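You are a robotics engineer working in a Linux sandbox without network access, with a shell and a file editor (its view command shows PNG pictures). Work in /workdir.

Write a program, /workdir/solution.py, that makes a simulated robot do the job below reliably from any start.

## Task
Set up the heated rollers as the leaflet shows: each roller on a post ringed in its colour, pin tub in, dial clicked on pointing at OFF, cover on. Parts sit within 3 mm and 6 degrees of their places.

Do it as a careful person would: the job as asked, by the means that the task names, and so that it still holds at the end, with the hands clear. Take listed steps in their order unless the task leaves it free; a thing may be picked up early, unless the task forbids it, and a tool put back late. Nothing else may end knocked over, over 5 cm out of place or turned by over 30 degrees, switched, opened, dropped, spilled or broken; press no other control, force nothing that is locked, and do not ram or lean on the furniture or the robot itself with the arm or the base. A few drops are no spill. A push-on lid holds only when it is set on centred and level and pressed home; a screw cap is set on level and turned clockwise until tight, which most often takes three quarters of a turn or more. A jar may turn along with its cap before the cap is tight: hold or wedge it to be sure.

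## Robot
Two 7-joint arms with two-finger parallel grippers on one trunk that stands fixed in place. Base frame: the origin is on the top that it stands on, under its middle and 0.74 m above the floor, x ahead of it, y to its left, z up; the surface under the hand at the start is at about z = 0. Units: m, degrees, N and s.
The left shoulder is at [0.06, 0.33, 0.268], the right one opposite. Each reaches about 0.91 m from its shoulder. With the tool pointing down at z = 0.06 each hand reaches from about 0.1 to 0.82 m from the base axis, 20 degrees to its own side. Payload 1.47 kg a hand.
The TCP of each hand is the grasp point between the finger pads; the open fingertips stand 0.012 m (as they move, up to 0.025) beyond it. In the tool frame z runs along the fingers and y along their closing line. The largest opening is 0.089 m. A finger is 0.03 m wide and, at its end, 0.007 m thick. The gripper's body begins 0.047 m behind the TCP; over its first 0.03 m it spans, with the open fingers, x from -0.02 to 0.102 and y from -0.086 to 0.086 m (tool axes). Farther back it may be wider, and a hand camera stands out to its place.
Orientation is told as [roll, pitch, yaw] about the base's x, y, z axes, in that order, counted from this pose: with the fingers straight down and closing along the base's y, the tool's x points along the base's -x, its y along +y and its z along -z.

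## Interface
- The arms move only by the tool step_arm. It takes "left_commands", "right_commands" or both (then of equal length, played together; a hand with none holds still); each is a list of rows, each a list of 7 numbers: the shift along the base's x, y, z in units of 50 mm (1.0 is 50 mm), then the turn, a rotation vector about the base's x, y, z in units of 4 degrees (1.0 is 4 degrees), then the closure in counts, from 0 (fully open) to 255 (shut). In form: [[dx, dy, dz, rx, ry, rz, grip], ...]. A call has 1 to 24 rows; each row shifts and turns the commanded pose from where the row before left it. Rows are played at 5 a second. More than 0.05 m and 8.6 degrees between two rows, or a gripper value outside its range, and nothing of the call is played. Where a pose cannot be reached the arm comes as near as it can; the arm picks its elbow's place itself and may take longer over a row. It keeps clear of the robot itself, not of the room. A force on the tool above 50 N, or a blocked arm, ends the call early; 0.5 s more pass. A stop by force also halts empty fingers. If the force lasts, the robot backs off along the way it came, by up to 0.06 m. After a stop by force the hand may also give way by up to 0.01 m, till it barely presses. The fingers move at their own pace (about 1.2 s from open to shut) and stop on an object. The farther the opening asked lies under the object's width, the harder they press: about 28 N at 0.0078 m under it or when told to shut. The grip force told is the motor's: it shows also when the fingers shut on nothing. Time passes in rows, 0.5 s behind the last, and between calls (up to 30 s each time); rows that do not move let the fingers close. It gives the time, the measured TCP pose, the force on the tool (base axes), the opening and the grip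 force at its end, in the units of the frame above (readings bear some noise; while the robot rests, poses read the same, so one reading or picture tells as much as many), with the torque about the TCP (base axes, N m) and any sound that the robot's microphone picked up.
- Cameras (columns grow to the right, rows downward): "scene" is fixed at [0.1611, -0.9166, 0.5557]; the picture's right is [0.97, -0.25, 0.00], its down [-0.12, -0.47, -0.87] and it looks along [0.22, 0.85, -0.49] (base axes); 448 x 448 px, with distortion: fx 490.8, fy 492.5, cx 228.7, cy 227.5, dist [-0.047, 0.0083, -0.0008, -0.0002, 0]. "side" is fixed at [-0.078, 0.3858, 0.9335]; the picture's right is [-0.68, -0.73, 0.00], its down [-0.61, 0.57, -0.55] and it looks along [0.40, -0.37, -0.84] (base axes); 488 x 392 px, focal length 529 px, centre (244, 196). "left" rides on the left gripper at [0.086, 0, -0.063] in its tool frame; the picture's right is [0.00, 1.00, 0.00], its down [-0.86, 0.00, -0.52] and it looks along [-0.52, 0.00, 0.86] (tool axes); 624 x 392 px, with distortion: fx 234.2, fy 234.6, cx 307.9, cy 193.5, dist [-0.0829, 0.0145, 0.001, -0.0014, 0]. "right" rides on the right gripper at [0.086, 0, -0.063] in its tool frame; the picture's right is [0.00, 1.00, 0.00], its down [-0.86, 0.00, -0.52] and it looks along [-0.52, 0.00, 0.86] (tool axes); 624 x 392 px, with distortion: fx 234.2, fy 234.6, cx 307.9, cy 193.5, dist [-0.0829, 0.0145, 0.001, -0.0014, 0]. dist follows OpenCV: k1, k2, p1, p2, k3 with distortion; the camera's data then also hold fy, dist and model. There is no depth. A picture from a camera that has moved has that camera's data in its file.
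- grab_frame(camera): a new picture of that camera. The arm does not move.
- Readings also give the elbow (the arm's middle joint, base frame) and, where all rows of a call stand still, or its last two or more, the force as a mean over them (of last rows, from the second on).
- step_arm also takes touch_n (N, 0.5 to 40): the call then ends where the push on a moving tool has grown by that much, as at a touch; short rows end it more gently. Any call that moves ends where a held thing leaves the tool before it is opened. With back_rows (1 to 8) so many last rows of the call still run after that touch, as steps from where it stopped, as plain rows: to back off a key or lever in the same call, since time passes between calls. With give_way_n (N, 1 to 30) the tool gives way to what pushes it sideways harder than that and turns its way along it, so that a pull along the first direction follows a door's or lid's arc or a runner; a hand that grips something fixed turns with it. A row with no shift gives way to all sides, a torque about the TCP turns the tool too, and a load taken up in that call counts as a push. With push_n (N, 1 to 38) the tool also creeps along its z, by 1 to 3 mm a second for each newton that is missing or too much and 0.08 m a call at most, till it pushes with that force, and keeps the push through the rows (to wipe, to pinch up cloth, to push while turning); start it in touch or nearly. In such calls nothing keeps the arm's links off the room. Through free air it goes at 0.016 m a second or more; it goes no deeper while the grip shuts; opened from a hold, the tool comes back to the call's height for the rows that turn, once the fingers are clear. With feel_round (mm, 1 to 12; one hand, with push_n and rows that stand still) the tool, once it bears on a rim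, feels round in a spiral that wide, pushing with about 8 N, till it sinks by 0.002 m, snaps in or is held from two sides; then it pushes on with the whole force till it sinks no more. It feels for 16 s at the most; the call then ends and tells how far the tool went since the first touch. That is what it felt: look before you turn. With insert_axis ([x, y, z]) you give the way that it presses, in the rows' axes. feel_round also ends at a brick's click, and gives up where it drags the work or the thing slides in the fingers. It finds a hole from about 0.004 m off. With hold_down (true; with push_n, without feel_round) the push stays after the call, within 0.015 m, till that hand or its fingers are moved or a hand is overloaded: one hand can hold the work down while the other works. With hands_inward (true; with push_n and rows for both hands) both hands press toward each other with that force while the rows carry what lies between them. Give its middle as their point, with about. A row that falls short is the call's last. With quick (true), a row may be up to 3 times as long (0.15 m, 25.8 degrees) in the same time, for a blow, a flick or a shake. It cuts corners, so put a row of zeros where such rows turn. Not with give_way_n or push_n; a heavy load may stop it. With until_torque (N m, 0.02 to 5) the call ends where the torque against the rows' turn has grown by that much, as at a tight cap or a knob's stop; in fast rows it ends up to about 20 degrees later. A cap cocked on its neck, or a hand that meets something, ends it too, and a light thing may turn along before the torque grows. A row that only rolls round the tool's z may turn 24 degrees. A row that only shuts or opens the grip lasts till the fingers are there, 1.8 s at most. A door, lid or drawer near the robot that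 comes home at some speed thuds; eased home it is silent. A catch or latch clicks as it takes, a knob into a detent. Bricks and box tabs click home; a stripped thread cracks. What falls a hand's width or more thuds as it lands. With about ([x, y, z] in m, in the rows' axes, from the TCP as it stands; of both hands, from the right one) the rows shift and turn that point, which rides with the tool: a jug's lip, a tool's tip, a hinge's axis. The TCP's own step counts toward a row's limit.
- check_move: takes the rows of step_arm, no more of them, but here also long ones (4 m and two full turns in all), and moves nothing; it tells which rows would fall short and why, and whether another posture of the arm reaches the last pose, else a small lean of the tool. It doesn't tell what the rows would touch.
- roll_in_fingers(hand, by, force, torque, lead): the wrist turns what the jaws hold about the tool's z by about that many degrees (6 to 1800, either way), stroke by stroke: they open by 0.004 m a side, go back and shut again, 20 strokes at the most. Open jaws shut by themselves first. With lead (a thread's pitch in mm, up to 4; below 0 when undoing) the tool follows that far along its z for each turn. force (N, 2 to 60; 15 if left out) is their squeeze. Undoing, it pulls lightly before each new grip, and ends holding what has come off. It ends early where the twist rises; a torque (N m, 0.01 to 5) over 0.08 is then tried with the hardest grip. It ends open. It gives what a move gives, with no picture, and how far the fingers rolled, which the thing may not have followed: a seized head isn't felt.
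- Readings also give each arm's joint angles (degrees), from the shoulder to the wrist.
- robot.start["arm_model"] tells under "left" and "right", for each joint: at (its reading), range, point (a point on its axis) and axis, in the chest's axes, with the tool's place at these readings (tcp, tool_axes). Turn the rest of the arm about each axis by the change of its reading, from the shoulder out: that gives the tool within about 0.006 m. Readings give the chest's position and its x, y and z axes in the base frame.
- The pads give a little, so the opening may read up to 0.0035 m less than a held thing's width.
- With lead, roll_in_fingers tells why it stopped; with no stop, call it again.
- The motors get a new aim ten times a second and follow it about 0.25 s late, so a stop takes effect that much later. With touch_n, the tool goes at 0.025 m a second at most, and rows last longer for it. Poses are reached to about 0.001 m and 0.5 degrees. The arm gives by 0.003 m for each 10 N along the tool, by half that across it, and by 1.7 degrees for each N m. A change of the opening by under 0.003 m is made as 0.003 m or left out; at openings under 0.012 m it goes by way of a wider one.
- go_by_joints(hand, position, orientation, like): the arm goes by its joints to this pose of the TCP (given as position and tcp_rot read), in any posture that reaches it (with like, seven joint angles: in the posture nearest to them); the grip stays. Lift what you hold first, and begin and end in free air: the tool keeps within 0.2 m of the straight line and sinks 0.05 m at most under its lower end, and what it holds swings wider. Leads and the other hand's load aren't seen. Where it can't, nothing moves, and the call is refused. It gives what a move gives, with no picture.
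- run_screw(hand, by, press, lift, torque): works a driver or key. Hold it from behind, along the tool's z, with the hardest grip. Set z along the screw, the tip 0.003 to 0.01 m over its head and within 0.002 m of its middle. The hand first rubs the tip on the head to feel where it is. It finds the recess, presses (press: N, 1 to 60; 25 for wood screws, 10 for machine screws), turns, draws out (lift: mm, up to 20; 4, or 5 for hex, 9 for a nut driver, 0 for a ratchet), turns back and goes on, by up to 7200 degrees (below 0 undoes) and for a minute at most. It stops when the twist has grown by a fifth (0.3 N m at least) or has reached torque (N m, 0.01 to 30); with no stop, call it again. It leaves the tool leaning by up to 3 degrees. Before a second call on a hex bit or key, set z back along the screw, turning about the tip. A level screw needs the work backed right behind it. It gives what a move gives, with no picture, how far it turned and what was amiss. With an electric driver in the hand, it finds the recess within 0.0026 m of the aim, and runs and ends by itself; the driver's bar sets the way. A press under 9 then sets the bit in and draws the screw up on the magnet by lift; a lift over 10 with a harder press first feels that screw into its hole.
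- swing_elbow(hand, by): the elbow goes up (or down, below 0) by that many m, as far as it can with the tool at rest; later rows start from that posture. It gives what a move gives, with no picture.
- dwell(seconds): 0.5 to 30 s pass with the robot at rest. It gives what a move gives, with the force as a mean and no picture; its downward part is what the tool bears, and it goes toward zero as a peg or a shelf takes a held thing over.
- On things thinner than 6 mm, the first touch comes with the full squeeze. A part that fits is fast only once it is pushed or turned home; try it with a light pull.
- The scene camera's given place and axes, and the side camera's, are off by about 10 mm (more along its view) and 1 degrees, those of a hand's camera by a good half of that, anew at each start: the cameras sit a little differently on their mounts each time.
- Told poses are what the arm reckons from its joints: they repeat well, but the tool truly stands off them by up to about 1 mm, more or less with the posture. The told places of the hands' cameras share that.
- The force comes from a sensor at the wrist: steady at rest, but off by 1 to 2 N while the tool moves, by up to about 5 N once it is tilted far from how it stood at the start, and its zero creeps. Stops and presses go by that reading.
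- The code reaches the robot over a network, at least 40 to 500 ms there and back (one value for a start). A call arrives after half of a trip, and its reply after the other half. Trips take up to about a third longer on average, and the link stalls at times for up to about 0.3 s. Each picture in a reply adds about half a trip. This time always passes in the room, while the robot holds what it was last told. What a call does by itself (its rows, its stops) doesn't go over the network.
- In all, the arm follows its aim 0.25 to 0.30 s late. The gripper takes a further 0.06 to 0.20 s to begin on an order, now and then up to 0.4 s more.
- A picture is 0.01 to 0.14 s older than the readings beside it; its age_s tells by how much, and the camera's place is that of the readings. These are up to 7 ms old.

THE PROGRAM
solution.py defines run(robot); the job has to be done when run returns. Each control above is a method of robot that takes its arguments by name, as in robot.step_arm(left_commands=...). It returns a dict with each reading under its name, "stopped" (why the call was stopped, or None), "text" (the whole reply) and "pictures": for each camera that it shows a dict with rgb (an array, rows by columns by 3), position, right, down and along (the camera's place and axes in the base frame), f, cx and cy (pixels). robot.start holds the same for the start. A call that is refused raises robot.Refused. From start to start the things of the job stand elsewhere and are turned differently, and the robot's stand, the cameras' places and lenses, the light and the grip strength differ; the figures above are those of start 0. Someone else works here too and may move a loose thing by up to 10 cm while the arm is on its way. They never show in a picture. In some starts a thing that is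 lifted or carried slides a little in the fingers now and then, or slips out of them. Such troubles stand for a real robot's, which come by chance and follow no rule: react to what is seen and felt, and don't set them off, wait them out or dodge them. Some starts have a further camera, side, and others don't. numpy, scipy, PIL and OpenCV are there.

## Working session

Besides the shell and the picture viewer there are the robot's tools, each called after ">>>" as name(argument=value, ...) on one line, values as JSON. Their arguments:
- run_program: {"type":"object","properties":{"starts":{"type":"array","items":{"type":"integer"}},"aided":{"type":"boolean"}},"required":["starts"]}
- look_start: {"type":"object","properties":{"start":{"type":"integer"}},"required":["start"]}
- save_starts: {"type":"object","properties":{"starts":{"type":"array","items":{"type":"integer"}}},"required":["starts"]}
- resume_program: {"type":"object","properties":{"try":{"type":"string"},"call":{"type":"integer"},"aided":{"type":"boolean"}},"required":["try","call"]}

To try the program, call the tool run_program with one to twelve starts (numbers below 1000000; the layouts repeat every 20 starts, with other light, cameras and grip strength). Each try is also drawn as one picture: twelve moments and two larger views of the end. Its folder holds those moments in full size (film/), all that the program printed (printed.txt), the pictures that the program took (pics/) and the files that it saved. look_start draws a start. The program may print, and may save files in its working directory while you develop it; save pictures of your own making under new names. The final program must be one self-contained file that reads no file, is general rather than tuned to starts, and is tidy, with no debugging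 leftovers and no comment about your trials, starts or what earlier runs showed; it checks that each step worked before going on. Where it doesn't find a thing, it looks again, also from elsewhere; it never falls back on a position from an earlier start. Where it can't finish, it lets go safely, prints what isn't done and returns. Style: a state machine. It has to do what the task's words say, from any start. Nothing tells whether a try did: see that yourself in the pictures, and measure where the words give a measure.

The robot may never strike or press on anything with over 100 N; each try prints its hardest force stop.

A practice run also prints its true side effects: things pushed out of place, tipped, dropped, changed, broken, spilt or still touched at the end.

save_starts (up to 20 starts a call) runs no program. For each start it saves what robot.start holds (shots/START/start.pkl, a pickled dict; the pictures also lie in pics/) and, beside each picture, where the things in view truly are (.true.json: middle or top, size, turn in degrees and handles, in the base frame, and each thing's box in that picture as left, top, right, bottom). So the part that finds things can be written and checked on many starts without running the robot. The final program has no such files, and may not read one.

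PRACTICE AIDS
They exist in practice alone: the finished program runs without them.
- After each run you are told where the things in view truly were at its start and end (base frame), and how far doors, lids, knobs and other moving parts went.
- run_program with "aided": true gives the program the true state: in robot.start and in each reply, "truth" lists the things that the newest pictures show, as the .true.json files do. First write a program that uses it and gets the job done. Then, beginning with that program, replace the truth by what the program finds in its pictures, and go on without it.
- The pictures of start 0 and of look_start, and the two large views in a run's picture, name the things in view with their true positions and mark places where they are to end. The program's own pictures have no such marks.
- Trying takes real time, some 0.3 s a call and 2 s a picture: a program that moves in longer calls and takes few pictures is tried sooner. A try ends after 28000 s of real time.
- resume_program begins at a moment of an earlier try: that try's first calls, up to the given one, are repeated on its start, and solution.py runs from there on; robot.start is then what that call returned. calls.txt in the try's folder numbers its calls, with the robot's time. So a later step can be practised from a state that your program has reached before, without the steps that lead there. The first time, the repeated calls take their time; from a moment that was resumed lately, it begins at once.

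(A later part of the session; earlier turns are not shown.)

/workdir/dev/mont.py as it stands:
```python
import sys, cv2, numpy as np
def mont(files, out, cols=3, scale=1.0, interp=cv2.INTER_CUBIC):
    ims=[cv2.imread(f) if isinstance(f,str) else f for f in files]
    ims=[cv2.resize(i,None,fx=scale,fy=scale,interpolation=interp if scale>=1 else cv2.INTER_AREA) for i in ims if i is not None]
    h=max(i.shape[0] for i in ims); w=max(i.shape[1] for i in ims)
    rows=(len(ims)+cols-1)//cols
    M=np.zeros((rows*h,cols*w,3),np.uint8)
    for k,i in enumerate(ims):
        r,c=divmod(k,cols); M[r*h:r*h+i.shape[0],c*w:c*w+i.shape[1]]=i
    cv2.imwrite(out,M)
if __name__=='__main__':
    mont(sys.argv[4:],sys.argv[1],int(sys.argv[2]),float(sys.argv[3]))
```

```bash
cd /workdir/dev && cat src/60_arm.py src/70_world.py
```

```text
# ---------------------------------------------------------------- the arms

ROW_SHIFT, ROW_TURN, MOST_ROWS = 0.05, np.radians(4), 24
CAMERA_MOUNT = Pose((0.086, 0, -0.063), turn(Y_AXIS * np.radians(-31.1)) @ turn(UP * np.pi / 2))

# Balls that cover the hand, as x, y, z and radius in the tool frame, and the radii of those along the arm.
HAND_BALLS = np.array([[0, 0, -0.145, 0.05], [0, 0.035, -0.075, 0.045], [0, -0.035, -0.075, 0.045],
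                       [0, 0.035, -0.01, 0.035], [0, -0.035, -0.01, 0.035], [0.087, 0, -0.065, 0.028],
                       [-0.045, 0, -0.11, 0.032]])
ARM_RADII = np.array([0.055, 0.065, 0.075, 0.06, 0.055, 0.052, 0.052, 0.052, 0.06, 0.05, 0.045])
MAST = [Cylinder(Pose(), 0.065, 0, 0.12), rod(0.12 * UP, np.array([-0.11, 0, 0.5]), 0.03),
        Cylinder(Pose(-0.05 * X_AXIS), 0.11, 0.5, 0.9)]

# The column under a shoulder as radii and heights; the space round it that its own arm and the other arm
# may refuse to enter; and the space that neither enters at all.
LEFT_COLUMN_FOOT = np.array([0.06, 0.33, 0])
COLUMN = [(0.064, 0, 0.012), (0.05, 0, 0.21), (0.07, 0.2, 0.33)]
OWN_KEEP_OUT = [(0.082, 0, 0.11), (0.066, 0.11, 0.2), (0.07, 0.2, 0.33)]
OTHER_KEEP_OUT = [(0.082, 0, 0.17), (0.133, 0.17, 0.34)]
LEAST_KEEP_OUT = [(0.062, 0, 0.2), (0.07, 0.2, 0.33)]
UPPER_ARM, FOREARM, WRIST = slice(0, 3), slice(3, 6), slice(8, 11)


class Trouble(Exception):
    """A step did not work out."""


def is_flipped(posture):
    return bool(posture[5] < 0)


class Chain:
    """One arm's kinematics, for many postures at once."""

    def __init__(self, start, side):
        model = start["arm_model"][side]
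        chest = Pose(start["chest position"], np.transpose(start["chest axes"]))
        self.given, self.limits = np.radians(model["at"]), np.radians(model["range"])
        self.points, self.axes = chest.at(model["point"]), unit(model["axis"]) @ chest.R.T
        self.tool = chest @ Pose(model["tcp"], Rotation.from_matrix(np.transpose(model["tool_axes"])).as_matrix())
        self.shoulder = self.points[0]

    def forward(self, q):
        """The tool's places and axes, and the joints' places and axes."""
        R, shift = np.tile(np.eye(3), (len(q), 1, 1)), np.zeros((len(q), 3))
        joints, axes = np.empty((2, len(q), 7, 3))
        for j, angle in enumerate((q - self.given).T[..., None, None]):
            joints[:, j], axes[:, j] = R @ self.points[j] + shift, R @ self.axes[j]
            cross = np.cross(np.eye(3), self.axes[j])
            R = R @ (np.eye(3) + np.sin(angle) * cross + (1 - np.cos(angle)) * (cross @ cross))
            shift = joints[:, j] - R @ self.points[j]
        return R @ self.tool.p + shift, R @ self.tool.R, joints, axes

    def pose(self, q):
        p, R = self.forward(q[None])[:2]
        return Pose(p[0], R[0])

    def reach(self, q, p, R, rounds, held_joints=()):
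        """The postures that the least joint motion takes from q to these tool poses, and which got there."""
        q = q.copy()
        for _ in range(rounds):
            place, axes_now, joints, axes = self.forward(q)
            spin = Rotation.from_matrix(R @ axes_now.transpose(0, 2, 1)).as_rotvec()
            error = np.c_[p - place, 0.3 * spin]
            J = np.concatenate([np.cross(axes, place[:, None] - joints), 0.3 * axes], 2)
            J[:, list(held_joints)] = 0
            step = (J @ np.linalg.solve(J.transpose(0, 2, 1) @ J + 1e-4 * np.eye(6), error[..., None]))[..., 0]
            q += step / np.maximum(1, np.abs(step).max(1, keepdims=True) / 0.5)
        return q, np.linalg.norm(error, axis=1) < 5e-4

    def postures(self, p, R):
        """Several postures for each tool pose: which pose each belongs to, and the postures."""
        wrists = ((0, 70), (90, 40), (-90, 40), (180, -50))
        seeds = np.radians([[0, -10, swivel, 120, *wrist, 0] for swivel in (0, -30, 30, -60, 60) for wrist in wrists])
        owner = np.repeat(np.arange(len(p)), len(seeds))
        q, p, R = np.tile(seeds, (len(p), 1)), p[owner], R[owner]
        for _ in range(2):
            place, axes = self.forward(q)[:2]
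            now, wanted = place - self.shoulder, p - 0.2 * R[:, :, 2] - self.shoulder
            q[:, 0] += self.axes[0, 2] * (np.arctan2(wanted[:, 1], wanted[:, 0]) - np.arctan2(now[:, 1], now[:, 0]))
        place, axes, _, joint_axes = self.forward(q)
        q[:, 6] = np.arctan2((np.cross(axes[:, :, 0], R[:, :, 0]) * joint_axes[:, 6]).sum(1),
                             (axes[:, :, 0] * R[:, :, 0]).sum(1))
        q, there = self.reach(q, p, R, 16, held_joints=[2])
        q[:, ::2] = (q[:, ::2] + np.pi) % (2 * np.pi) - np.pi
        there &= self.play(q) > 0
        return owner[there], q[there]

    def play(self, q):
        """How far the postures stay from the joints' limits, less a reserve."""
        return np.minimum(q - self.limits[:, 0], self.limits[:, 1] - q).min(1) - np.radians(6)

    def strain(self, q):
        """A cost that is lowest with the elbow up and bent, the wrist unflipped and all joints far from their limits."""
        return (0.6 * np.abs(q[:, 2]) + 0.25 * np.abs(q[:, 4]) + 4 * np.maximum(0, 0.25 - self.play(q))
                + 1.5 * np.maximum(0, 0.35 - np.abs(q[:, 5])) + np.maximum(0, -q[:, 1] - 0.9)
                + 3 * np.maximum(0, 1.05 - q[:, 3]) + 1.3 * (q[:, 5] < 0))

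    def balls(self, q, hand_balls=HAND_BALLS):
        """The middles of the balls along the arm and of those on the hand."""
        p, R, joints, axes = self.forward(q)
        upper_end, elbow, wrist = joints[:, 2], joints[:, 3], joints[:, 4]
        back = axes[:, 4] * np.sign(self.axes[4] @ (self.points[3] - self.points[4]))
        forearm = [wrist + back * length for length in (0.24, 0.18, 0.12, 0.06, 0)]
        arm = [0.35 * self.shoulder + 0.65 * upper_end, upper_end, elbow, (elbow + forearm[0]) / 2, *forearm,
               p - 0.247 * R[:, :, 2], p - 0.2 * R[:, :, 2]]
        return np.stack(arm, 1), p[:, None] + hand_balls[:, :3] @ R.transpose(0, 2, 1)

    def room(self, q, solids, hand_balls=None):
        """The least gap from the arm to the solids and to itself; with hand_balls, the hand's gap counts too."""
        carried = HAND_BALLS if hand_balls is None else hand_balls
        arm, hand = self.balls(q, carried)

        def gap(first, first_radii, second, second_radii):
            apart = np.linalg.norm(first[:, :, None] - second[:, None], axis=-1)
            return (apart - first_radii[:, None] - second_radii).min((1, 2))

        gaps = [(distances(solids, arm, 0.14) - ARM_RADII).min(1),
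                gap(hand, carried[:, 3], arm[:, :FOREARM.stop], ARM_RADII[:FOREARM.stop]),
                gap(arm[:, WRIST], ARM_RADII[WRIST], arm[:, UPPER_ARM], ARM_RADII[UPPER_ARM])]
        if hand_balls is not None:
            gaps.append((distances(solids, hand, 0.12) - carried[:, 3]).min(1))
        return np.min(gaps, 0)

    def follow(self, q, shift, solids):
        """The postures after a straight shift of the tool, and the least gap on the way (-1 where it fails)."""
        p, R = self.forward(q)[:2]
        gap = self.room(q, solids)
        for share in np.linspace(0, 1, int(np.abs(shift).max() / 0.04) + 2)[1:]:
            q, there = self.reach(q, p + share * shift, R, 4)
            gap = np.minimum(gap, np.where(there & (self.play(q) > 0), self.room(q, solids), -1))
        return q, gap

    def is_clear(self, stops, solids, hand_balls):
        """Whether there is room on the way by the joints through these postures. It may be as tight as it is
        at the first and the last, but only near them."""
        way = np.concatenate([np.linspace(a, b, int(np.abs(b - a).max() / 0.06) + 3) for a, b in zip(stops, stops[1:])])
        gaps = self.room(way, solids, hand_balls)
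        gain = 0.02 * np.r_[0, np.abs(np.diff(way, axis=0)).max(1).cumsum()]
        return (gaps > np.minimum(np.minimum(gaps[0] + gain, gaps[-1] + gain[-1] - gain) - 0.005, 0.012)).all()

    def stages(self, start, end, loaded):
        """Postures along the way by the joints, so close that the tool goes nearly straight between them
        and, with a load, tilts no more between them than at them."""
        way = np.linspace(start, end, 31)
        p, R = self.forward(way)[:2]
        tilts = np.degrees(np.arccos(np.clip(-R[:, 2, 2], -1, 1)))
        stray = np.linalg.norm(p[:, None] - np.linspace(p[0], p[-1], 30), axis=2).min(1).max()
        if loaded and tilts.max() > max(tilts[0], tilts[-1]) + 2:
            middle = way[tilts.argmax()]
        elif stray > 0.15 or p[:, 2].min() < min(p[0, 2], p[-1, 2]) - 0.035:
            middle = max(way[[15, 10, 20]], key=lambda q: min(abs(q[5]), 0.3))
        else:
            return [end]
        return self.stages(start, middle, loaded) + self.stages(middle, end, loaded)

    def routes(self, start, end, solids, hand_balls):
        """Lists of postures that lead from start to end with room to spare, the shortest first."""
        def raised(share, wrist_from=None):
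            q = start + share * (end - start)
            wrist = (0, np.radians(80), q[6]) if wrist_from is None else wrist_from[4:]
            return np.r_[q[0], np.radians([-12, 0, 112]), wrist]

        loaded = len(hand_balls) > len(HAND_BALLS)
        usual = [[], [raised(0.5)], [raised(0)], [raised(1)], [raised(0), raised(1)], [raised(0, start)],
                 [raised(1, end)], [raised(0, start), raised(1, end)], [raised(0.5, start), raised(0.5, end)],
                 [raised(0, start), raised(0, end), raised(1, end)]]
        shares = np.random.default_rng(0).uniform(-0.1, 1.1, (60, 7))
        others = start + shares * (end - start) - np.outer(np.linspace(0, 0.4, 60), np.eye(7)[1])
        for stops in usual + [[q] for q in others[self.play(others) > 0]]:
            stops = [start, *stops, end]
            if not (loaded and len({is_flipped(q) for q in stops}) > 1) and self.is_clear(stops, solids, hand_balls):
                yield [q for a, b in zip(stops, stops[1:]) for q in self.stages(a, b, loaded)]


class Arm:
    """One arm of the robot with its gripper and camera, and its newest readings."""

    def __init__(self, robot, side):
        self.robot, self.side = robot, side
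        self.chain = Chain(robot.start, side)
        self.camera = None
        self.closure, self.heard, self.failures = 0, "", []
        self.read(robot.start)

    def read(self, reply):
        angles = reply[self.side + "_tcp_rot"]
        self.pose = Pose(reply[self.side + "_position"],
                         Rotation.from_euler("xyz", angles, degrees=True).as_matrix() @ TOOL_DOWN)
        self.posture = np.radians(reply[self.side + "_joint angles"])
        self.opening = reply[self.side + "_gripper_width"]
        self.stopped = reply.get("stopped")
        self.heard += str(reply.get("heard", ""))

    def column(self, shape=COLUMN):
        return [Cylinder(Pose(self.chain.shoulder * (1, 1, 0)), *sizes) for sizes in shape]

    def links(self, margin=0):
        arm, hand = self.chain.balls(self.posture[None])
        radii = np.r_[ARM_RADII, HAND_BALLS[:, 3]] + margin
        return [Cylinder(Pose(middle), r, -r, r) for middle, r in zip(np.r_[arm[0], hand[0]], radii)]

    def shun(self, tool, posture=None):
        """Note that this tool pose has failed: from that posture, or else whatever the posture."""
        self.failures.append((tool, posture))

    def has_failed(self, tool, posture=None):
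        return any((q is None or posture is not None and np.abs(q - posture).max() < 0.7)
                   and np.linalg.norm(tool.step_to(failed) / np.repeat([0.02, 0.4], 3)) < 1 for failed, q in self.failures)

    def row(self, step):
        return [*map(float, np.r_[step[:3] / ROW_SHIFT, step[3:] / ROW_TURN]), self.closure]

    def rows(self, goal, pace):
        step = self.pose.step_to(goal)
        count = np.ceil(max(np.linalg.norm(step[:3]) / pace, np.linalg.norm(step[3:]) / np.radians(6), 1))
        count = int(min(count, MOST_ROWS))
        return [self.row(step / count)] * count

    def play(self, rows, **options):
        try:
            self.read(self.robot.step_arm(**{self.side + "_commands": rows}, **options))
        except self.robot.Refused as refusal:
            raise Trouble(f"a move was refused: {refusal}")

    def stay(self, count=1, **options):
        self.play([[0, 0, 0, 0, 0, 0, self.closure]] * count, **options)

    def can_move(self, *goals):
        """Whether the robot would take the tool through these poses."""
        rows = [self.row(start.step_to(end) / 4) for start, end in zip((self.pose,) + goals, goals) for _ in range(4)]
        return f"{self.side} hand would fall short" not in self.robot.check_move(**{self.side + "_commands": rows})

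    def can_reach(self, tool):
        """Whether the robot knows any posture for this tool pose."""
        reply = self.robot.check_move(**{self.side + "_commands": [self.row(self.pose.step_to(tool))]})
        return "no clear posture" not in reply["text"]

    def move(self, goal, pace=0.03):
        """Go straight through free air."""
        self.play(self.rows(goal, pace))
        if self.stopped or np.linalg.norm(self.pose.p - goal.p) > 0.008:
            raise Trouble(f"the {self.side} hand did not arrive ({self.stopped})")

    def feel(self, goal, newtons, pace=0.004):
        """Go straight and slowly, till something is touched. Tells whether it was."""
        self.play(self.rows(goal, pace), touch_n=newtons)
        held_back = not self.stopped and np.linalg.norm(self.pose.p - goal.p) > 0.002
        if held_back:
            self.play([self.row(goal.step_to(self.pose))])
        return held_back or bool(self.stopped)

    def grip(self, opening):
        self.closure = int(np.clip(round(255 * (1 - opening / FULL_OPENING)), 0, 255))
        self.stay()

    def go(self, posture, tool):
        """One stretch by the joints. Tells whether the robot took it; if it is stopped, it backs off a little."""
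        start = self.posture
        with warnings.catch_warnings():
            warnings.filterwarnings("ignore", "Gimbal lock")
            angles = Rotation.from_matrix(tool.R @ TOOL_DOWN).as_euler("xyz", degrees=True)
        try:
            self.read(self.robot.go_by_joints(hand=self.side, position=tool.p.tolist(), orientation=angles.tolist(),
                                              like=np.degrees(posture).tolist()))
        except self.robot.Refused:
            return False
        if self.stopped:
            trouble, back = Trouble(f"the {self.side} arm was stopped on its way ({self.stopped})"), start - self.posture
            self.play(self.rows(self.chain.pose(self.posture + back / max(1, np.abs(back).max() / 0.3)), 0.02))
            raise trouble
        return True

    def swing(self, posture, tool, solids, hand_balls):
        """Go by the joints to a posture and its tool pose. Tells whether a way was open."""
        for _ in range(3):
            start = self.posture
            for route in islice(self.chain.routes(start, posture, solids, hand_balls), 8):
                if all(self.go(q, self.chain.pose(q)) for q in route[:-1]) and self.go(posture, tool):
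                    return True
                if self.posture is not start:
                    break
            else:
                break
        return False

    def swing_to_any(self, tools, solids, hand_balls=HAND_BALLS):
        """Go to the handiest of these tool poses. Tells whether one could be reached."""
        p, R = np.array([tool.p for tool in tools]), np.array([tool.R for tool in tools])
        owner, q = self.chain.postures(p, R)
        if not len(q):
            return False
        cost = self.chain.strain(q) + 0.3 * np.abs(q - self.posture).max(1) + 3 * (1 + R[owner, 2, 2])
        cost[self.chain.room(q, solids, hand_balls) < 0.02] = np.inf
        best = np.unique(cost.round(3), return_index=True)[1][:5]
        return any(self.swing(q[i], tools[owner[i]], solids, hand_balls) for i in best if cost[i] < np.inf)

    def look(self, solids=()):
        self.stay()
        picture = self.robot.grab_frame(camera=self.side)["pictures"][self.side]
        self.camera = self.camera or Camera(neutral_gain([picture]))
        return View(picture, self.camera, self.pose, self.opening, solids)


def view_poses(eye, target, headings):
    """Tool poses that put the camera at eye, looking at target, with the picture's top toward each heading."""
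    along = unit(np.subtract(target, eye))
    poses = []
    for heading in headings:
        right = unit(np.cross(along, [np.cos(heading), np.sin(heading), 0]))
        poses.append(Pose(eye, np.c_[right, np.cross(along, right), along]) @ CAMERA_MOUNT.inverse())
    return poses


# ---------------------------------------------------------------- what is known of the table

class Part:
    """A part at a pose. seat is its place on the heater if it sits there; sure tells that its top has been seen."""

    def __init__(self, kind, pose, seat=None, sure=True):
        self.kind, self.pose, self.seat, self.sure = kind, pose, seat, sure

    def solids(self):
        return self.kind.solids(self.pose)


class World:
    def __init__(self):
        self.heater, self.parts, self.dial_clicked = None, [], False
        self.furnishings, self.boards, self.spots = [], [], []

    def place_heater(self, pose):
        self.heater = Pose.flat(*pose.p[:2], np.arctan2(pose.R[1, 0], pose.R[0, 0]))
        for part in self.parts:
            if part.seat:
                part.pose = self.heater @ part.seat

    def part_solids(self, without=None):
        return [solid for part in self.parts if part is not without for solid in part.solids()]

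    def solids(self, without=None):
        return self.furnishings + heater_solids(self.heater) + self.part_solids(without)

    def screens(self, part):
        """What may hide the part from a camera: not the clear cover, nor a post within the part."""
        solids = self.furnishings + heater_solids(self.heater)
        solids += [solid for other in self.parts if other is not part and other.kind is not COVER for solid in other.solids()]
        return [solid for solid in solids if part.solids()[0].distance(solid.pose.p) > 0]

    def due_kinds(self):
        """The kinds that are still wanted for the leaflet's first unfinished step."""
        return next(filter(None, ([kind for kind in step if self.seat_goals(kind)] for step in STEPS)), [])

    def loose(self, kinds):
        parts = [part for part in self.parts if part.kind in kinds and not part.seat]
        return sorted(parts, key=lambda part: (kinds.index(part.kind), part.pose.tilt))

    def neighbours(self, parts):
        """The other loose parts close to these, the nearest first."""
        middles = np.array([part.solids()[0].pose.p for part in parts])
        gaps = {other: distances(other.solids(), middles, 0.2).min() for other in self.loose(KINDS) if other not in parts}
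        return [other for other in sorted(gaps, key=gaps.get) if gaps[other] < 0.12]

    def is_free(self, seat):
        return all(part.seat is not seat for part in self.parts)

    def seat_goals(self, kind):
        return [Part(kind, self.heater @ seat, seat) for seat in kind.seats if self.is_free(seat)]

    def spot_goals(self, part, lying):
        """The part on a few bare places with room for the hand: upright, or lying with its top toward the robot."""
        kind = part.kind
        room = distances(self.solids(part), self.spots + UP * 0.03, 0.11) - part.solids()[0].radius
        cost = np.linalg.norm(self.spots - (0.38, np.clip(part.pose.p[1], -0.25, 0.25), 0), axis=1) - 3 * room
        spots = []
        for i in np.argsort(cost):
            if room[i] > 0.015 and all(np.linalg.norm(self.spots[i] - spot) > 0.08 for spot in spots):
                spots.append(self.spots[i])
        if not lying:
            return [Part(kind, Pose(spot)) for spot in spots[:4]]
        return [Part(kind, Pose(spot + UP * kind.radius, turn(-Y_AXIS * np.pi / 2)) @ Pose(-UP * kind.height / 2))
                for spot in spots[:4]]

    def is_seated(self, part, views):
        """Whether the views show this part sitting on its seat."""
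        kind, screens = part.kind, self.screens(part)
        fit = Fit(part.pose, kind.seat_outlines, views, [0.002] * 3 + [0.002, 0.002, 0.02], screens, (5, 3, 2))
        marked = kind.find_mark(fit.pose, views, screens)
        off = part.pose.step_to(marked or fit.pose)
        log('seated?', kind.name, 'sup %.2f' % fit.support, fit.expected, kind.confirm(fit.pose, views, screens), off[:3] * 1000, np.degrees(off[3:]))
        return (fit.support > 0.5 and (part in self.parts or kind.confirm(fit.pose, views, screens)) and marked is not None
                and np.linalg.norm(off[:3]) < 0.003 and (len(kind.alike) == 24 or abs(off[5]) < np.radians(5)))

    def check_seats(self, views):
        """Go by the views as to what sits on the heater. Tells whether all is as it was thought to be."""
        before = {part.seat for part in self.parts}
        covered = not self.seat_goals(COVER)
        for kind in KINDS[3:] if covered else KINDS[:-1]:
            known = [part for part in self.parts if part.kind is kind and part.seat]
            for part in known + self.seat_goals(kind) * (kind is not DIAL or self.dial_clicked):
                seated = self.is_seated(part, views)
                self.parts = [other for other in self.parts if other is not part] + [part] * bool(seated)
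        return before - {None} == {part.seat for part in self.parts} - {None}

    def forget_loose(self):
        self.parts = [part for part in self.parts if part.seat]

    def find_loose(self, views):
        furnishings, boards, spots = find_furnishings(views, self.heater)
        if len(furnishings + boards) >= len(self.furnishings + self.boards):
            self.furnishings, self.boards, self.spots = furnishings, boards, spots
        fixed = self.furnishings + heater_solids(self.heater)
        for kind in KINDS:
            missing, others = len(self.seat_goals(kind)), self.part_solids()
            for pose in find_parts(kind, missing, views, self.heater, fixed, others) if missing else ():
                self.parts.append(Part(kind, pose, sure=kind.top_evidence(pose, views, fixed + others) > 1))
        log('FOUND', [(p.kind.name[:4], p.pose.p.round(3).tolist(), round(p.pose.tilt), p.sure) for p in self.parts if not p.seat])
```

```bash
cd /workdir/dev && cat src/00_head.py src/10_geometry.py src/20_gripper.py src/45_room.py; cat sim.py why.py debug.py
```

```text
import warnings
from contextlib import suppress
from functools import lru_cache, partial
from itertools import chain, islice

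import cv2
import numpy as np
from scipy.ndimage import binary_dilation
from scipy.spatial.transform import Rotation

# ---------------------------------------------------------------- geometry

X_AXIS, Y_AXIS, UP = np.eye(3)


def unit(v):
    v = np.asarray(v, float)
    return v / np.maximum(np.linalg.norm(v, axis=-1, keepdims=True), 1e-12)


def turn(rotvec):
    return Rotation.from_rotvec(rotvec).as_matrix()


def turn_between(a, b):
    """The shortest rotation that takes the unit vector a to b."""
    axis = np.cross(a, b)
    angle = np.arctan2(np.linalg.norm(axis), a @ b)
    if np.linalg.norm(axis) < 1e-9:
        axis = np.cross(a, np.eye(3)[np.argmin(np.abs(a))])
    return turn(unit(axis) * angle)


def degrees_between(a, b):
    return float(np.degrees(np.arccos(np.clip(unit(a) @ unit(b), -1, 1))))


def circle(count):
    angle = (np.arange(count) + 0.5) * 2 * np.pi / count
    return np.c_[np.cos(angle), np.sin(angle), np.zeros(count)]


def grid(*axes):
    return np.stack(np.meshgrid(*axes, indexing="ij"), -1).reshape(-1, len(axes))


class Pose:
    """A place p and axes R (as columns)."""

    def __init__(self, p=(0, 0, 0), R=np.eye(3)):
        self.p = np.array(p, float)
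        self.R = np.array(R, float)

    @staticmethod
    def flat(x, y, yaw, z=0.0):
        return Pose((x, y, z), turn(UP * yaw))

    def __matmul__(self, other):
        return Pose(self.at(other.p), self.R @ other.R)

    def at(self, points):
        return np.asarray(points) @ self.R.T + self.p

    def local(self, points):
        return (np.asarray(points) - self.p) @ self.R

    def inverse(self):
        return Pose(-self.p @ self.R, self.R.T)

    def shifted(self, by):
        return Pose(self.p + by, self.R)

    def nudged(self, step):
        """Shifted by step[:3] and turned about its own place by step[3:]."""
        return Pose(self.p + step[:3], turn(step[3:6]) @ self.R)

    def step_to(self, other):
        return np.r_[other.p - self.p, Rotation.from_matrix(other.R @ self.R.T).as_rotvec()]

    @property
    def axis(self):
        return self.R[:, 2]

    @property
    def tilt(self):
        return degrees_between(self.axis, UP)


def outside_distance(excess):
    """Signed distance of a box-like solid from the excess over each of its half sizes."""
    return np.linalg.norm(np.maximum(excess, 0), axis=-1) + np.minimum(excess.max(-1), 0)


class Box:
    def __init__(self, frame, low, high):
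        self.half = (np.array(high) - low) / 2
        self.pose = frame @ Pose((np.array(high) + low) / 2)
        self.radius = np.linalg.norm(self.half)

    def distance(self, points):
        return outside_distance(np.abs(self.pose.local(points)) - self.half)

    def corners(self):
        return self.pose.at(grid(*[(-h, h) for h in self.half]))

    def skin(self, spacing):
        counts = np.ceil(2 * self.half / spacing).astype(int) + 1
        points = grid(*[np.linspace(-h, h, n) for h, n in zip(self.half, counts)])
        return self.pose.at(points[(np.abs(points) > self.half - 1e-9).any(1)])


class Cylinder:
    """Stands along its frame's z axis, from low to high."""

    def __init__(self, frame, radius, low, high):
        self.half = np.array([radius, (high - low) / 2])
        self.pose = frame @ Pose(UP * (high + low) / 2)
        self.radius = np.linalg.norm(self.half)

    def distance(self, points):
        q = self.pose.local(points)
        return outside_distance(np.stack([np.hypot(q[..., 0], q[..., 1]), np.abs(q[..., 2])], -1) - self.half)

    def corners(self):
        rim = circle(20) * self.half[0]
        return self.pose.at(np.r_[rim - UP * self.half[1], rim + UP * self.half[1]])

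    def skin(self, spacing):
        rim = circle(int(2 * np.pi * self.half[0] / spacing) + 4) * self.half[0]
        levels = np.linspace(-self.half[1], self.half[1], int(2 * self.half[1] / spacing) + 2)
        return self.pose.at(np.concatenate([rim + UP * z for z in levels] + [np.outer(levels[[0, -1]], UP)]))


def rod(start, end, radius):
    length = np.linalg.norm(end - start)
    return Cylinder(Pose(start, turn_between(UP, (end - start) / length)), radius, 0, length)


def distances(solids, points, far=0.05):
    """Each point's distance from the nearest solid; anything over far reads as far."""
    flat = points.reshape(-1, 3)
    nearest = np.full(len(flat), far, float)
    if len(flat):
        low, high = flat.min(0), flat.max(0)
        squares = (flat ** 2).sum(1)
        for solid in solids:
            centre, reach = solid.pose.p, solid.radius + far
            if np.linalg.norm(centre - np.clip(centre, low, high)) < reach:
                near = np.flatnonzero(squares - 2 * flat @ centre < reach ** 2 - centre @ centre)
                nearest[near] = np.minimum(nearest[near], solid.distance(flat[near]))
    return nearest.reshape(points.shape[:-1])


def swept_gap(solids, points, way, too_near):
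    """The points' least distance from the solids as they go from each of the way's shifts to the next."""
    least = np.inf
    for start, end in zip(way, way[1:]):
        gone, length = 0, np.linalg.norm(end - start)
        while gone <= length and least > too_near:
            gap = distances(solids, points + start + (end - start) * gone / max(length, 1e-6), 0.025).min()
            least, gone = min(least, gap), gone + max(gap, 0.006)
    return least


def solve_robust(misfit, start, prior, scale, rounds=4):
    """Gauss-Newton that ignores misfits far over scale; prior(x) gives misfits in standard deviations."""
    x = np.array(start, float)
    for _ in range(rounds):
        r, s = misfit(x), prior(x)
        steps = np.eye(len(x)) * 1e-5
        J = np.stack([misfit(x + d) - r for d in steps], 1) / 1e-5
        S = np.stack([prior(x + d) - s for d in steps], 1) / 1e-5
        w = 1 / (1 + (r / scale) ** 2) ** 2
        x -= np.linalg.solve(J.T @ (J * w[:, None]) + S.T @ S, J.T @ (w * r) + S.T @ s)
    return x


# ---------------------------------------------------------------- the gripper's shape

FULL_OPENING = 0.089
TOOL_DOWN = np.diag([-1.0, 1.0, -1.0])
KNUCKLE_LENGTH = 0.055


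def knuckle_angle(opening):
    return np.arcsin((opening / 2 - 0.009) / KNUCKLE_LENGTH)


def tip_reach(opening):
    """How far the fingertips stand beyond the TCP."""
    return KNUCKLE_LENGTH * np.cos(knuckle_angle(opening)) - 0.030


def link_bar(start, end, half_width, half_thickness):
    start, end = np.r_[0, start], np.r_[0, end]
    frame = Pose(start, turn_between(UP, unit(end - start)))
    low = np.array([-half_width, -half_thickness, -0.003])
    return Box(frame, low, -low + UP * np.linalg.norm(end - start))


def finger_solids(opening):
    """Both fingers with their links, in the tool frame."""
    y, tip = opening / 2, tip_reach(opening)
    swing = knuckle_angle(opening) + np.radians(40)
    hub = np.array([0.035, -0.091])
    bulge = hub + 0.047 * np.array([np.sin(swing), np.cos(swing)])
    inner, outer = np.array([y + 0.011, tip - 0.046]), np.array([y + 0.026, tip - 0.061])
    one = [Box(Pose(), (-0.016, y, tip - 0.040), (0.016, y + 0.007, tip)),
           Box(Pose(), (-0.008, y + 0.007, tip - 0.045), (0.008, y + 0.0135, tip - 0.009)),
           link_bar(inner, (0.020, -0.076), 0.015, 0.008),
           link_bar(inner, outer, 0.007, 0.008),
           link_bar(outer, bulge, 0.006, 0.006),
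           link_bar(bulge, hub, 0.006, 0.006)]
    other_side = Pose(R=turn(UP * np.pi))
    return one + [Box(other_side @ box.pose, -box.half, box.half) for box in one]


PALM_SOLIDS = [Box(Pose(), (-0.020, -0.038, -0.062), (0.020, 0.038, -0.047)),
               Box(Pose(), (-0.022, -0.052, -0.085), (0.022, 0.052, -0.062)),
               Box(Pose(), (-0.032, -0.052, -0.110), (0.032, 0.052, -0.085))]
WRIST_SOLIDS = [Cylinder(Pose(), 0.043, -0.180, -0.110),
                Box(Pose(), (-0.062, -0.016, -0.135), (-0.030, 0.016, -0.085)),
                Box(Pose(), (0.070, -0.014, -0.082), (0.104, 0.014, -0.047)),
                rod(np.array([0.086, 0, -0.068]), np.array([0.030, 0, -0.135]), 0.007)]


@lru_cache(maxsize=None)
def gripper_skin(opening_mm):
    """Points on the hand, in the tool frame."""
    fingers = finger_solids(opening_mm / 1000)
    tips = [box.skin(0.0055) for box in fingers[0:2] + fingers[6:8]]
    rest = [solid.skin(0.016) for solid in fingers[2:6] + fingers[8:] + PALM_SOLIDS + WRIST_SOLIDS]
    points = np.concatenate(tips + rest)
    return points[distances(PALM_SOLIDS + WRIST_SOLIDS, points) > -0.002]


# ---------------------------------------------------------------- what else stands on the table

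TABLE = Box(Pose(), (-0.5, -1.2, -0.2), (1, 1.2, 0))
BACK_WALL = Box(Pose(), (0.69, -1.2, 0), (1, 1.2, 1.2))
ANY_CLUTTER = [Box(Pose(), (0, -1, 0), (0.7, 1, 0.16)), Box(Pose(), (0.57, -0.45, 0), (0.7, 0.45, 0.27))]

# Half sizes and heights: of the bins with the colour and height of the cloth in them, and of the boards.
BINS = [((0.145, 0.115), 0.090, "pink", 0.16), ((0.150, 0.080), 0.050, "blue", 0.09)]
BOARDS = [(0.140, 0.125), (0.115, 0.125)]

# The leaflet's frame lies under the middle of its lower edge; the sheet leans back along x.
SHEET_HALF, SHEET_SLOPE = np.array([0.1485, 0.210]), np.radians(62)
SHEET = Pose(R=turn(-Y_AXIS * SHEET_SLOPE)) @ Pose((SHEET_HALF[0], 0, 0.002))
FLAT_SPREAD = np.array([0.01, 0.01, 1e-4, 1e-4, 1e-4, 0.05])


def border(half, out):
    """Points all round a rectangle, that far outside it."""
    return np.concatenate([edge.points for edge in rectangle_outlines(Pose(), np.add(half, out), None)])


def find_leaflet(views, chart, wood):
    foot = line_outline(-Y_AXIS * SHEET_HALF[1], Y_AXIS * SHEET_HALF[1], -X_AXIS, None, 40).points
    ends = grid((0.01, 0.02, 0.03, 0.04), (-1, 1), (0,))
    behind = np.r_[foot + 0.008 * X_AXIS, foot + 0.04 * X_AXIS, ends * (1, SHEET_HALF[1] - 0.008, 0)]
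    paper = chart.lay(views, 0.03, "pale") * chart.outside([BACK_WALL], 0.03)
    terms = [(wood, foot - 0.008 * X_AXIS, 0.3), (wood, ends * (1, SHEET_HALF[1] + 0.008, 0), 0.2),
             (wood, behind, -0.5), (paper, np.r_[foot + 0.03 * X_AXIS, foot + 0.07 * X_AXIS], 0.5)]
    score, pose = chart.match(terms, np.radians(np.arange(-24, 25, 1.5)))
    if score < 0.6:
        return ANY_CLUTTER[1:]
    pose = Fit(pose, lambda eye: rectangle_outlines(SHEET, SHEET_HALF, "white"), views, FLAT_SPREAD).pose
    return [Box(pose @ SHEET, np.r_[-SHEET_HALF, -0.02], np.r_[SHEET_HALF, 0]),
            Box(pose, (0.07, -SHEET_HALF[1], 0), (0.2, SHEET_HALF[1], 0.12))]


def find_bin(views, chart, wood, half, top, cloth, cloth_top):
    white = chart.lay(views, top, "white")
    inside = np.r_[border(half, -0.04), border(half, -0.06)]
    terms = [(white, border(half, -0.002), 1), (white, border(half, 0.008), -1), (wood, border(half, -0.008), -0.3),
             (wood, border(half, 0.008), 0.3), (chart.lay(views, top, cloth), inside, 0.4)]
    score, pose = chart.match(terms, np.radians(np.arange(-12, 13, 3)))
    if score < 0.3:
        return []
    pose = Fit(pose, lambda eye: rectangle_outlines(Pose(UP * top), half, "white"), views, FLAT_SPREAD).pose
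    half = np.add(half, 0.002)
    return [Box(pose, np.r_[-half, 0], np.r_[half, top]), Box(pose, np.r_[0.03 - half, 0], np.r_[half - 0.03, cloth_top])]


def find_board(views, chart, wood, half, taken):
    grey = chart.lay(views, BOARD_TOP, "grey", best=True) * chart.outside(taken, 0.004) * (1 - wood)
    terms = [(grey, np.r_[border(half, -0.005), border(half, -0.03)], 0.7), (wood, border(half, 0.006), 0.3)]
    score, pose = chart.match(terms, np.radians(np.arange(-12, 13, 3)))
    return [Box(pose, np.r_[np.negative(half), 0], np.r_[half, BOARD_TOP])] if score > 0.7 else []


def find_furnishings(views, heater):
    """The solids of the leaflet and the bins, those of the boards, and places where the table is bare."""
    chart = Chart(0.004)
    wood = chart.lay(views, 0, "wood", best=True)
    tall = find_leaflet(views, chart, wood)
    for sizes in BINS:
        tall += find_bin(views, chart, wood, *sizes)
    boards = []
    for half in BOARDS:
        boards += find_board(views, chart, wood, half, tall + boards + heater_solids(heater))
    places = grid(np.arange(0.12, 0.63, 0.03), np.arange(-0.57, 0.58, 0.03), [0.0])
    bare = chart.read(cv2.erode(cv2.medianBlur(wood, 5), np.ones((23, 23))), places) > 0.5
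    on_board = distances(boards, places[:, None] + circle(8) * 0.045 + UP * 0.004).max(1) < 0
    return tall, boards, np.r_[places[bare], places[on_board] + UP * BOARD_TOP]


from off import *
import re
NAMES={'pink roller':'pink hair','purple roller':'purple hair','teal roller':'teal hair','pin tub':'pin tub','dial':'heat dial','cover':'roller cover'}
def first_world(run):
    for line in open(f'/workdir/runs/{run}/log.txt'):
        m=re.search(r'STATE choose s(\d+)',line)
        if m: return restore(run,m[1])
def swing(self,posture,tool,solids,balls):
    for r in self.chain.routes(self.posture,posture,solids,balls):
        self.posture,self.pose=posture,tool; return True
    return False
Arm.swing=swing; Arm.can_move=lambda s,*g:True
_S=np.concatenate([s.skin(0.005) for s in finger_solids(0.040)+PALM_SOLIDS+WRIST_SOLIDS])
def can_reach(self,tool):
    P=tool.at(_S); P=P[P[:,2]<0.16]; d=np.array([from_column(p) for p in P]); a=np.abs(np.degrees(np.arctan2(d[:,1],d[:,0])))
    can_reach.n+=1
    return (np.linalg.norm(d,axis=1)>np.interp(a,[40,80],[0.079,0.0675])).all()
can_reach.n=0
Arm.can_reach=can_reach
def simulate(job,verbose=False):
    import off
    out=[]; off.log=lambda *a: out.append(' '.join(map(str,a)))
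    for p in job.world.parts: p.sure=True
    job.world.dial_clicked=True; t0=time.time()
    for k in range(60):
        job.inspected=True
        try:
            st=job.choose()
            if st is None: break
            if st==job.choose_harder: job.choose_harder()
            pl=job.plan; job.use(pl.arm)
            if not job.reach_over(pl.contact,job.world.solids(),HAND_BALLS): continue
            job.carry()
        except Trouble as t:
            out.append('TROUBLE %s'%t); break
        pl.part.seat,pl.part.pose=pl.goal.seat,pl.goal.pose; job.detours=0 if pl.goal.seat else job.detours+1
    print('  %d plans %.0fs oracle %d'%(sum('PLAN' in x for x in out),time.time()-t0,can_reach.n),flush=True); can_reach.n=0
    for i,x in enumerate(out):
        c=re.search(r'cost ([\d.]+)',x)
        if verbose or not c or float(c[1])>4.0 or 'seat' not in x: print('   ',i,re.sub(r' +',' ',x.replace('PLAN ','').replace(' roller',''))[:170],flush=True)
if __name__=='__main__':
    for run in sys.argv[1:]:
        print(run); simulate(first_world(run))
from off import *
from collections import Counter
def why(job,part,lying,arms=None,tight=False,n=6):
    P=job.planner(part,tight); k=part.kind
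    for arm in arms or job.arms:
        C=Counter(); ok=[]
        for hc,hold in holds(k,lying):
            for roll in k.grips:
                tool=part.pose@ROLLS[roll]@hold; key=lambda s:C.update([(round(phi(hold)),s)])
                if abs(tool.R[2,1])>0.42 or tool.axis[2]>0.1: continue
                skin=tool.at(P.skin)
                if distances(P.floor,skin[skin[:,2]<BODY_TOP+0.003]).min(initial=1)<0.0023: key('floor'); continue
                g=[distances(x,skin,0.012).min() for x in (P.solids,P.robot_parts[arm])]
                if g[1]<=0.002: key('robot'); continue
                if g[0]<=0.002: key('things'); continue
                if P.hand_room(arm,ROLLS[roll]@hold,part.pose)<=0.002: key('way'); continue
                o,q=arm.chain.postures(tool.p[None],tool.R[None])
                if not len(q): key('noIK'); continue
                c=P.contacts(arm,hold,part.pose,[roll])
                if not c:
                    r=arm.chain.room(q,P.solids+P.robot_parts[arm]+P.floor).max()
                    key('armroom' if r<0.005 else 'follow'); continue
                for x in c.values(): ok.append((round(float(hc+x.cost),1),round(hc,1),round(phi(hold)),roll,round(180-tool.tilt),np.degrees(x.posture).round().astype(int).tolist()))
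        print(arm.side,len(ok))
        for f in sorted({a for a,b in C}): print('  ',f,{b:v for (a,b),v in C.items() if a==f},end='')
        print()
        for x in sorted(ok)[:n]: print('   ',x)
def near(job): return sorted([p for p in job.world.parts if not p.seat],key=lambda p:np.linalg.norm(from_column(p.pose.at(UP*p.kind.height/2))))
import pickle, time, sys, traceback
_log=open('log.txt','w'); _n=[0]; _clock=[0.0]
np.set_printoptions(precision=4,suppress=True,linewidth=200)
def log(*a):
    print('[%.0f]'%_clock[0],*a,file=_log,flush=True)
STATES=[n for n in list(vars(Job))[list(vars(Job)).index('clear_table_top'):] if not n.startswith('__') and n not in('let_go','finish')]
_look=Arm.look
def look(self,*a,**k):
    v=_look(self,*a,**k); _n[0]+=1
    pic=dict(rgb=v.rgb,position=v.told.p,right=v.told.R[:,0],down=v.told.R[:,1],along=v.told.R[:,2],f=v.focal[0],fy=v.focal[1],cx=v.centre[0],cy=v.centre[1],dist=v.dist)
    pickle.dump(dict(pic=pic,side=self.side,tool=(v.tool.p,v.tool.R),opening=v.opening,posture=self.posture,correction=v.camera.correction),open('w%03d.pkl'%_n[0],'wb'))
    log('LOOK',_n[0],self.side,sys._getframe(1).f_code.co_name); return v
Arm.look=look
class Spy:
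    def __init__(s,r): s._r=r; s.start=r.start; s.Refused=r.Refused
    def __getattr__(s,name):
        f=getattr(s._r,name)
        def call(**k):
            try: r=f(**k)
            except s.Refused as e: log('REFUSED',name,k if name=='go_by_joints' else '',e); raise
            _clock[0]=r.get('clock',_clock[0])
            if 'truth' in r and name=='grab_frame': pickle.dump(r['truth'],open('t%03d.pkl'%(_n[0]+1),'wb'))
            side=k.get('hand') or ('left' if 'left_commands' in k else 'right')
            if name=='check_move':
                if any('short' in x for x in r): log('check',r['text'][:300])
            elif name!='grab_frame':
                rows=k.get(side+'_commands',[]); o={a:b for a,b in k.items() if a not in(side+'_commands','hand','position','orientation','like')}
                extra={a:b for a,b in r.items() if not a.startswith(('left_','right_','chest','head')) and a not in('text','pictures','truth','clock','stopped','stops so far') and 'allow' not in a}
                if name=='go_by_joints': extra['like_off']=round(float(np.abs(np.array(k['like'])-r[side+'_joint angles']).max()),1)
                if name=='go_by_joints' or np.abs(np.array(rows)[:,:6]).max()>0 or o or extra or rows[0][6]!=getattr(Spy,'g',0):
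                    log(' ',name[:4],side[0],len(rows),o or '',r[side+'_position'],r[side+'_tcp_rot'],'F',r[side+'_contact_force'],'w',r[side+'_gripper_width'],np.round(r[side+'_joint angles']).astype(int).tolist() if name=='go_by_joints' else '',r['stopped'] or '',extra or '')
                if rows: Spy.g=rows[0][6]
            return r
        return call
_run=run
def run(robot):
    try: _run(Spy(robot))
    except Exception: log(traceback.format_exc()); raise
def dump(job,name):
    w=job.world; P=lambda p:p and (p.p,p.R); B=lambda b:(P(b.pose),b.half)
    S=lambda p:(_KINDS.index(p.kind),P(p.pose),p.kind.seats.index(p.seat) if p.seat else None,p.sure)
    pl=job.plan
    pickle.dump(dict(heater=P(w.heater),furn=[B(b) for b in w.furnishings],boards=[B(b) for b in w.boards],spots=w.spots,parts=[S(p) for p in w.parts],
      arms=[(a.posture,P(a.pose),a.opening) for a in job.arms],arm=job.arms.index(job.arm),holding=job.holding,
      plan=pl and dict(part=w.parts.index(pl.part) if pl.part in w.parts else None,arm=job.arms.index(pl.arm),hold=P(pl.hold),tool=P(pl.contact.tool),top=P(pl.contact.top),posture=pl.contact.posture,goal=S(pl.goal))),open(name+'.pkl','wb'))
_k=[0]; _KINDS=list(KINDS)
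def _wrap(name):
    f=getattr(Job,name)
    def g(self):
        _k[0]+=1; dump(self,'s%03d'%_k[0]); log('STATE',name,'s%03d'%_k[0]); return f(self)
    g.__name__=name; setattr(Job,name,g)
for _name in STATES: _wrap(_name)
_T=[None]
NAMES={'pink roller':'pink hair','purple roller':'purple hair','teal roller':'teal hair','pin tub':'pin tub','dial':'heat dial','cover':'roller cover'}
def _truth():
    try: return pickle.load(open('t%03d.pkl'%_n[0],'rb'))
    except Exception: return []
_mh=Job.measure_hold
def measure_hold(self):
    before=self.plan.hold; v=_mh(self); k=self.plan.part.kind
    T=[t for t in _truth() if NAMES[k.name] in t['name']]
    if T:
        a,b=[(v.tool@h.inverse()) for h in (before,self.plan.hold)]; ca,cb=a.at(UP*k.height/2),b.at(UP*k.height/2)
        t=min(T,key=lambda t:np.linalg.norm(t['centre']-ca)); ea,eb=(t['centre']-ca)@v.tool.R*1000,(t['centre']-cb)@v.tool.R*1000
        log('TRUEHOLD',k.name[:4],'before',ea.round(1),'after',eb.round(1),'tilt true',t['tilt'],'before %.0f after %.0f'%(a.tilt,b.tilt),'SLIDE' if np.linalg.norm(ea)>2.7 or abs(t['tilt']-a.tilt)>2.5 else '')
    return v
Job.measure_hold=measure_hold
_fin=Job.finish
def finish(self):
    _fin(self); T=[]
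    for c in ('scene','left','right'):
        for t in self.arms[0].robot._r.grab_frame(camera=c).get('truth',[]):
            if t not in T: T.append(t)
    H=[t for t in T if t['name']=='roller heater']
    if not H: return
    h=Pose.flat(*H[0]['centre'][:2],np.radians(H[0]['yaw'])); out=[]
    if np.linalg.norm(h.p-self.world.heater.p)<0.003 and degrees_between(h.R[:,0],self.world.heater.R[:,0])<1: h=Pose(h.p,self.world.heater.R)
    for k in KINDS:
        for seat in k.seats:
            c=(h@seat).at(UP*k.height/2); U=[t for t in T if NAMES[k.name] in t['name']]
            if not U: out.append(k.name+' unseen'); continue
            t=min(U,key=lambda t:np.linalg.norm(t['centre']-c)); d=np.linalg.norm(t['centre']-c)*1000; yaw=(t['yaw']-H[0]['yaw']+180)%360-180
            yaw={DIAL:yaw,COVER:(yaw+90)%180-90}.get(k,0)
            out.append('%s%s %.1f/%d/%d'%('BAD ' if d>3 or t['tilt']>5 or abs(yaw)>5 else '',k.name[:4],d,t['tilt'],yaw))
    log('END',' | '.join(out),'clicked',self.world.dial_clicked,'troubles',self.troubles)
Job.finish=finish
_choose=Job.choose
def choose(self):
    if _clock[0]>2100: log('TIMECAP'); return None
    return _choose(self)
Job.choose=choose
```

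```bash
cd /workdir/dev && cat ed.py off.py | head -80; export OMP_NUM_THREADS=1; (python sim.py 020_start111 > o1.txt &  python sim.py 020_start118 > o2.txt; wait); cat o1.txt o2.txt
```

```text
def sub(f,a,b):
    s=open('/workdir/dev/src/'+f).read(); assert s.count(a)==1,(f,a,s.count(a)); open('/workdir/dev/src/'+f,'w').write(s.replace(a,b))
import glob,pickle,sys,os,json,time
_d=os.path.dirname(os.path.abspath(__file__))
for _f in sorted(glob.glob(_d+'/src/*.py')): exec(compile(open(_f).read(),_f,'exec'),globals())
sys.path.insert(0,_d)
from mont import mont
def robot_solids(A): return MAST+[x for a in A for x in a.column()]
Arm.solids=Arm.links
np.set_printoptions(precision=4,suppress=True,linewidth=170)
def load(run,pat='v*.pkl'):
    D=[pickle.load(open(f,'rb')) for f in sorted(glob.glob(run+'/'+pat))]
    cams={}
    for c in('left','right'):
        p=[d['pic'] for d in D if d.get('cam','right')==c]
        if p: cams[c]=Camera(neutral_gain(p[:1]))
    V=[]
    for d in D:
        c=d.get('cam','right'); r=d['read']
        tool=Pose(r[c+'_position'],Rotation.from_euler('xyz',r[c+'_tcp_rot'],degrees=True).as_matrix()@TOOL_DOWN)
        v=View(d['pic'],cams[c],tool,r[c+'_gripper_width']); v.side=c; v.d=d; V.append(v)
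    return V
def truth(start):
    T=[]
    for c in('scene','left','right','side'):
        for t in json.load(open(f'/workdir/shots/{start%20}/pics/000_{c}.true.json'))['things']:
            if not any(u['name']==t['name'] and u['centre']==t['centre'] for u in T): T.append(t)
    return T
def draw(v,pts,k=2,im=None,col=(0,255,0)):
    if im is None: im=cv2.resize(v.rgb[...,::-1],None,fx=k,fy=k,interpolation=cv2.INTER_CUBIC)
    for u in v.project(np.reshape(pts,(-1,3))):
        if np.abs(u).max()<2000: cv2.circle(im,tuple(np.round(((u+0.5)*k-0.5)*16).astype(int).tolist()),14,col,-1,cv2.LINE_AA,4)
    return im
def calibrated(run,start):
    """survey run -> views with calibrated cameras, heater pose"""
    V=load('/workdir/runs/'+run); f=f'/workdir/dev/cal2_{run}.pkl'
    if os.path.exists(f): c=pickle.load(open(f,'rb'))
    else:
        c={}
        for W in (V[:5],V[10:15]):
            fit=calibrate(W[0].camera,W,spot_heater(W[:1]))
            c[W[0].side]=(W[0].camera.correction,fit.pose.p,fit.pose.R)
        pickle.dump(c,open(f,'wb'))
    for v in V: v.camera.correction=c[v.side][0]; v.camera.calibrated=True
    return V,{k:Pose(*x[1:]) for k,x in c.items()},c
def rect(v,frame,lo,hi,z,px=0.0002):
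    xs=np.arange(lo[0],hi[0],px); ys=np.arange(hi[1],lo[1],-px)
    X,Y=np.meshgrid(xs,ys); P=frame.at(np.stack([X,Y,np.full_like(X,z)],-1))
    u=v.project(P).astype(np.float32)
    return cv2.remap(v.rgb[...,::-1].copy(),u,None,cv2.INTER_CUBIC)
def crop(v,pts,k=4,pad=15,gain=1.0):
    pts=np.reshape(pts,(-1,3)); u=v.project(pts)
    im=cv2.resize(np.clip(v.rgb[...,::-1]*gain,0,255).astype(np.uint8),None,fx=k,fy=k,interpolation=cv2.INTER_CUBIC)
    im=draw(v,pts,k,im); lo=np.maximum(0,(u.min(0)-pad)*k).astype(int); hi=np.maximum(lo+4,((u.max(0)+pad)*k)).astype(int)
    im=im[lo[1]:hi[1],lo[0]:hi[0]]
    return im if im.size else np.zeros((4,4,3),np.uint8)
def wire(b,step=0.005):
    P=[]
    for i in range(3):
        for s in grid((-1,1),(-1,1)):
            t=np.linspace(-1,1,int(2*b.half[i]/step)+2); q=np.zeros((len(t),3)); q[:,i]=t; q[:,[(i+1)%3,(i+2)%3]]=s; P.append(q*b.half)
    return b.pose.at(np.concatenate(P))
class Fake:
    class Refused(Exception): pass
    def __init__(s,n): s.start=pickle.load(open(f'/workdir/shots/{n%20}/start.pkl','rb'))
def loadw(run,first=1,last=999,cams=None):
    V=[]; cams={} if cams is None else cams; st=int(run.split('start')[1])%20; r=Fake(st); A={s:Arm(r,s) for s in('left','right')}
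    for f in sorted(glob.glob(f'/workdir/runs/{run}/w*.pkl'))[first-1:last]:
        d=pickle.load(open(f,'rb')); c=d['side']
        if c not in cams: cams[c]=Camera(neutral_gain([d['pic']]))
        A[c].posture=d['posture']
        v=View(d['pic'],cams[c],Pose(*d['tool']),d['opening'],robot_solids(A.values())+A[c].solids()[:6]); v.side=c; v.d=d; V.append(v)
    return V
def surveyed(run):
    """-> views (calibrated), heater pose"""
    if run.startswith('004'):
        V,H,c=calibrated(run,0); st=int(run.split('start')[1]); r=Fake(st); A={s:Arm(r,s) for s in('left','right')}
        for v in V:
            A[v.side].posture=np.radians(v.d['read'][v.side+'_joint angles']); v.links=robot_solids(A.values())+A[v.side].solids()[:6]; v.cache={}
        return V,H['left']
020_start111
  13 plans 29s oracle 0
    9 purple [0.2181 0.2898 0.016 ] tilt 90 left phi -120 cost 3.0 (array([0.424, 0.24 , 0.024]), 90) [ 9. -22. -1. 145. 3. 87. 5.]
    10 purple [0.424 0.24 0.024] tilt 90 right phi 60 cost 4.2 seat [ 67. 29. 4. 90. -37. 56. -90.]
    11 teal [0.3545 0.1236 0.0125] tilt 90 left phi 90 cost 1.1 (array([0.424 , 0.18 , 0.0205]), 90) [ 40. -13. -0. 139. 0. 55. -53.]
    12 teal [0.424 0.18 0.0205] tilt 90 right phi 60 cost 4.6 seat [ 64. 18. 5. 106. -39. 51. -88.]
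    13 SHUN
    14 TROUBLE there is no way to carry the teal
020_start118
  11 plans 30s oracle 0
    9 purple [0.2191 0.2865 0.016 ] tilt 90 left phi -120 cost 3.0 (array([0.424, 0.3 , 0.024]), 90) [ 8. -23. -2. 146. 5. 87. 10.]
    10 purple [0.424 0.3 0.024] tilt 90 right phi 75 cost 6.1 seat [ 68. 46. 1. 60. -16. 70. -106.]
    11 SHUN
    12 TROUBLE there is no way to carry the purple
```

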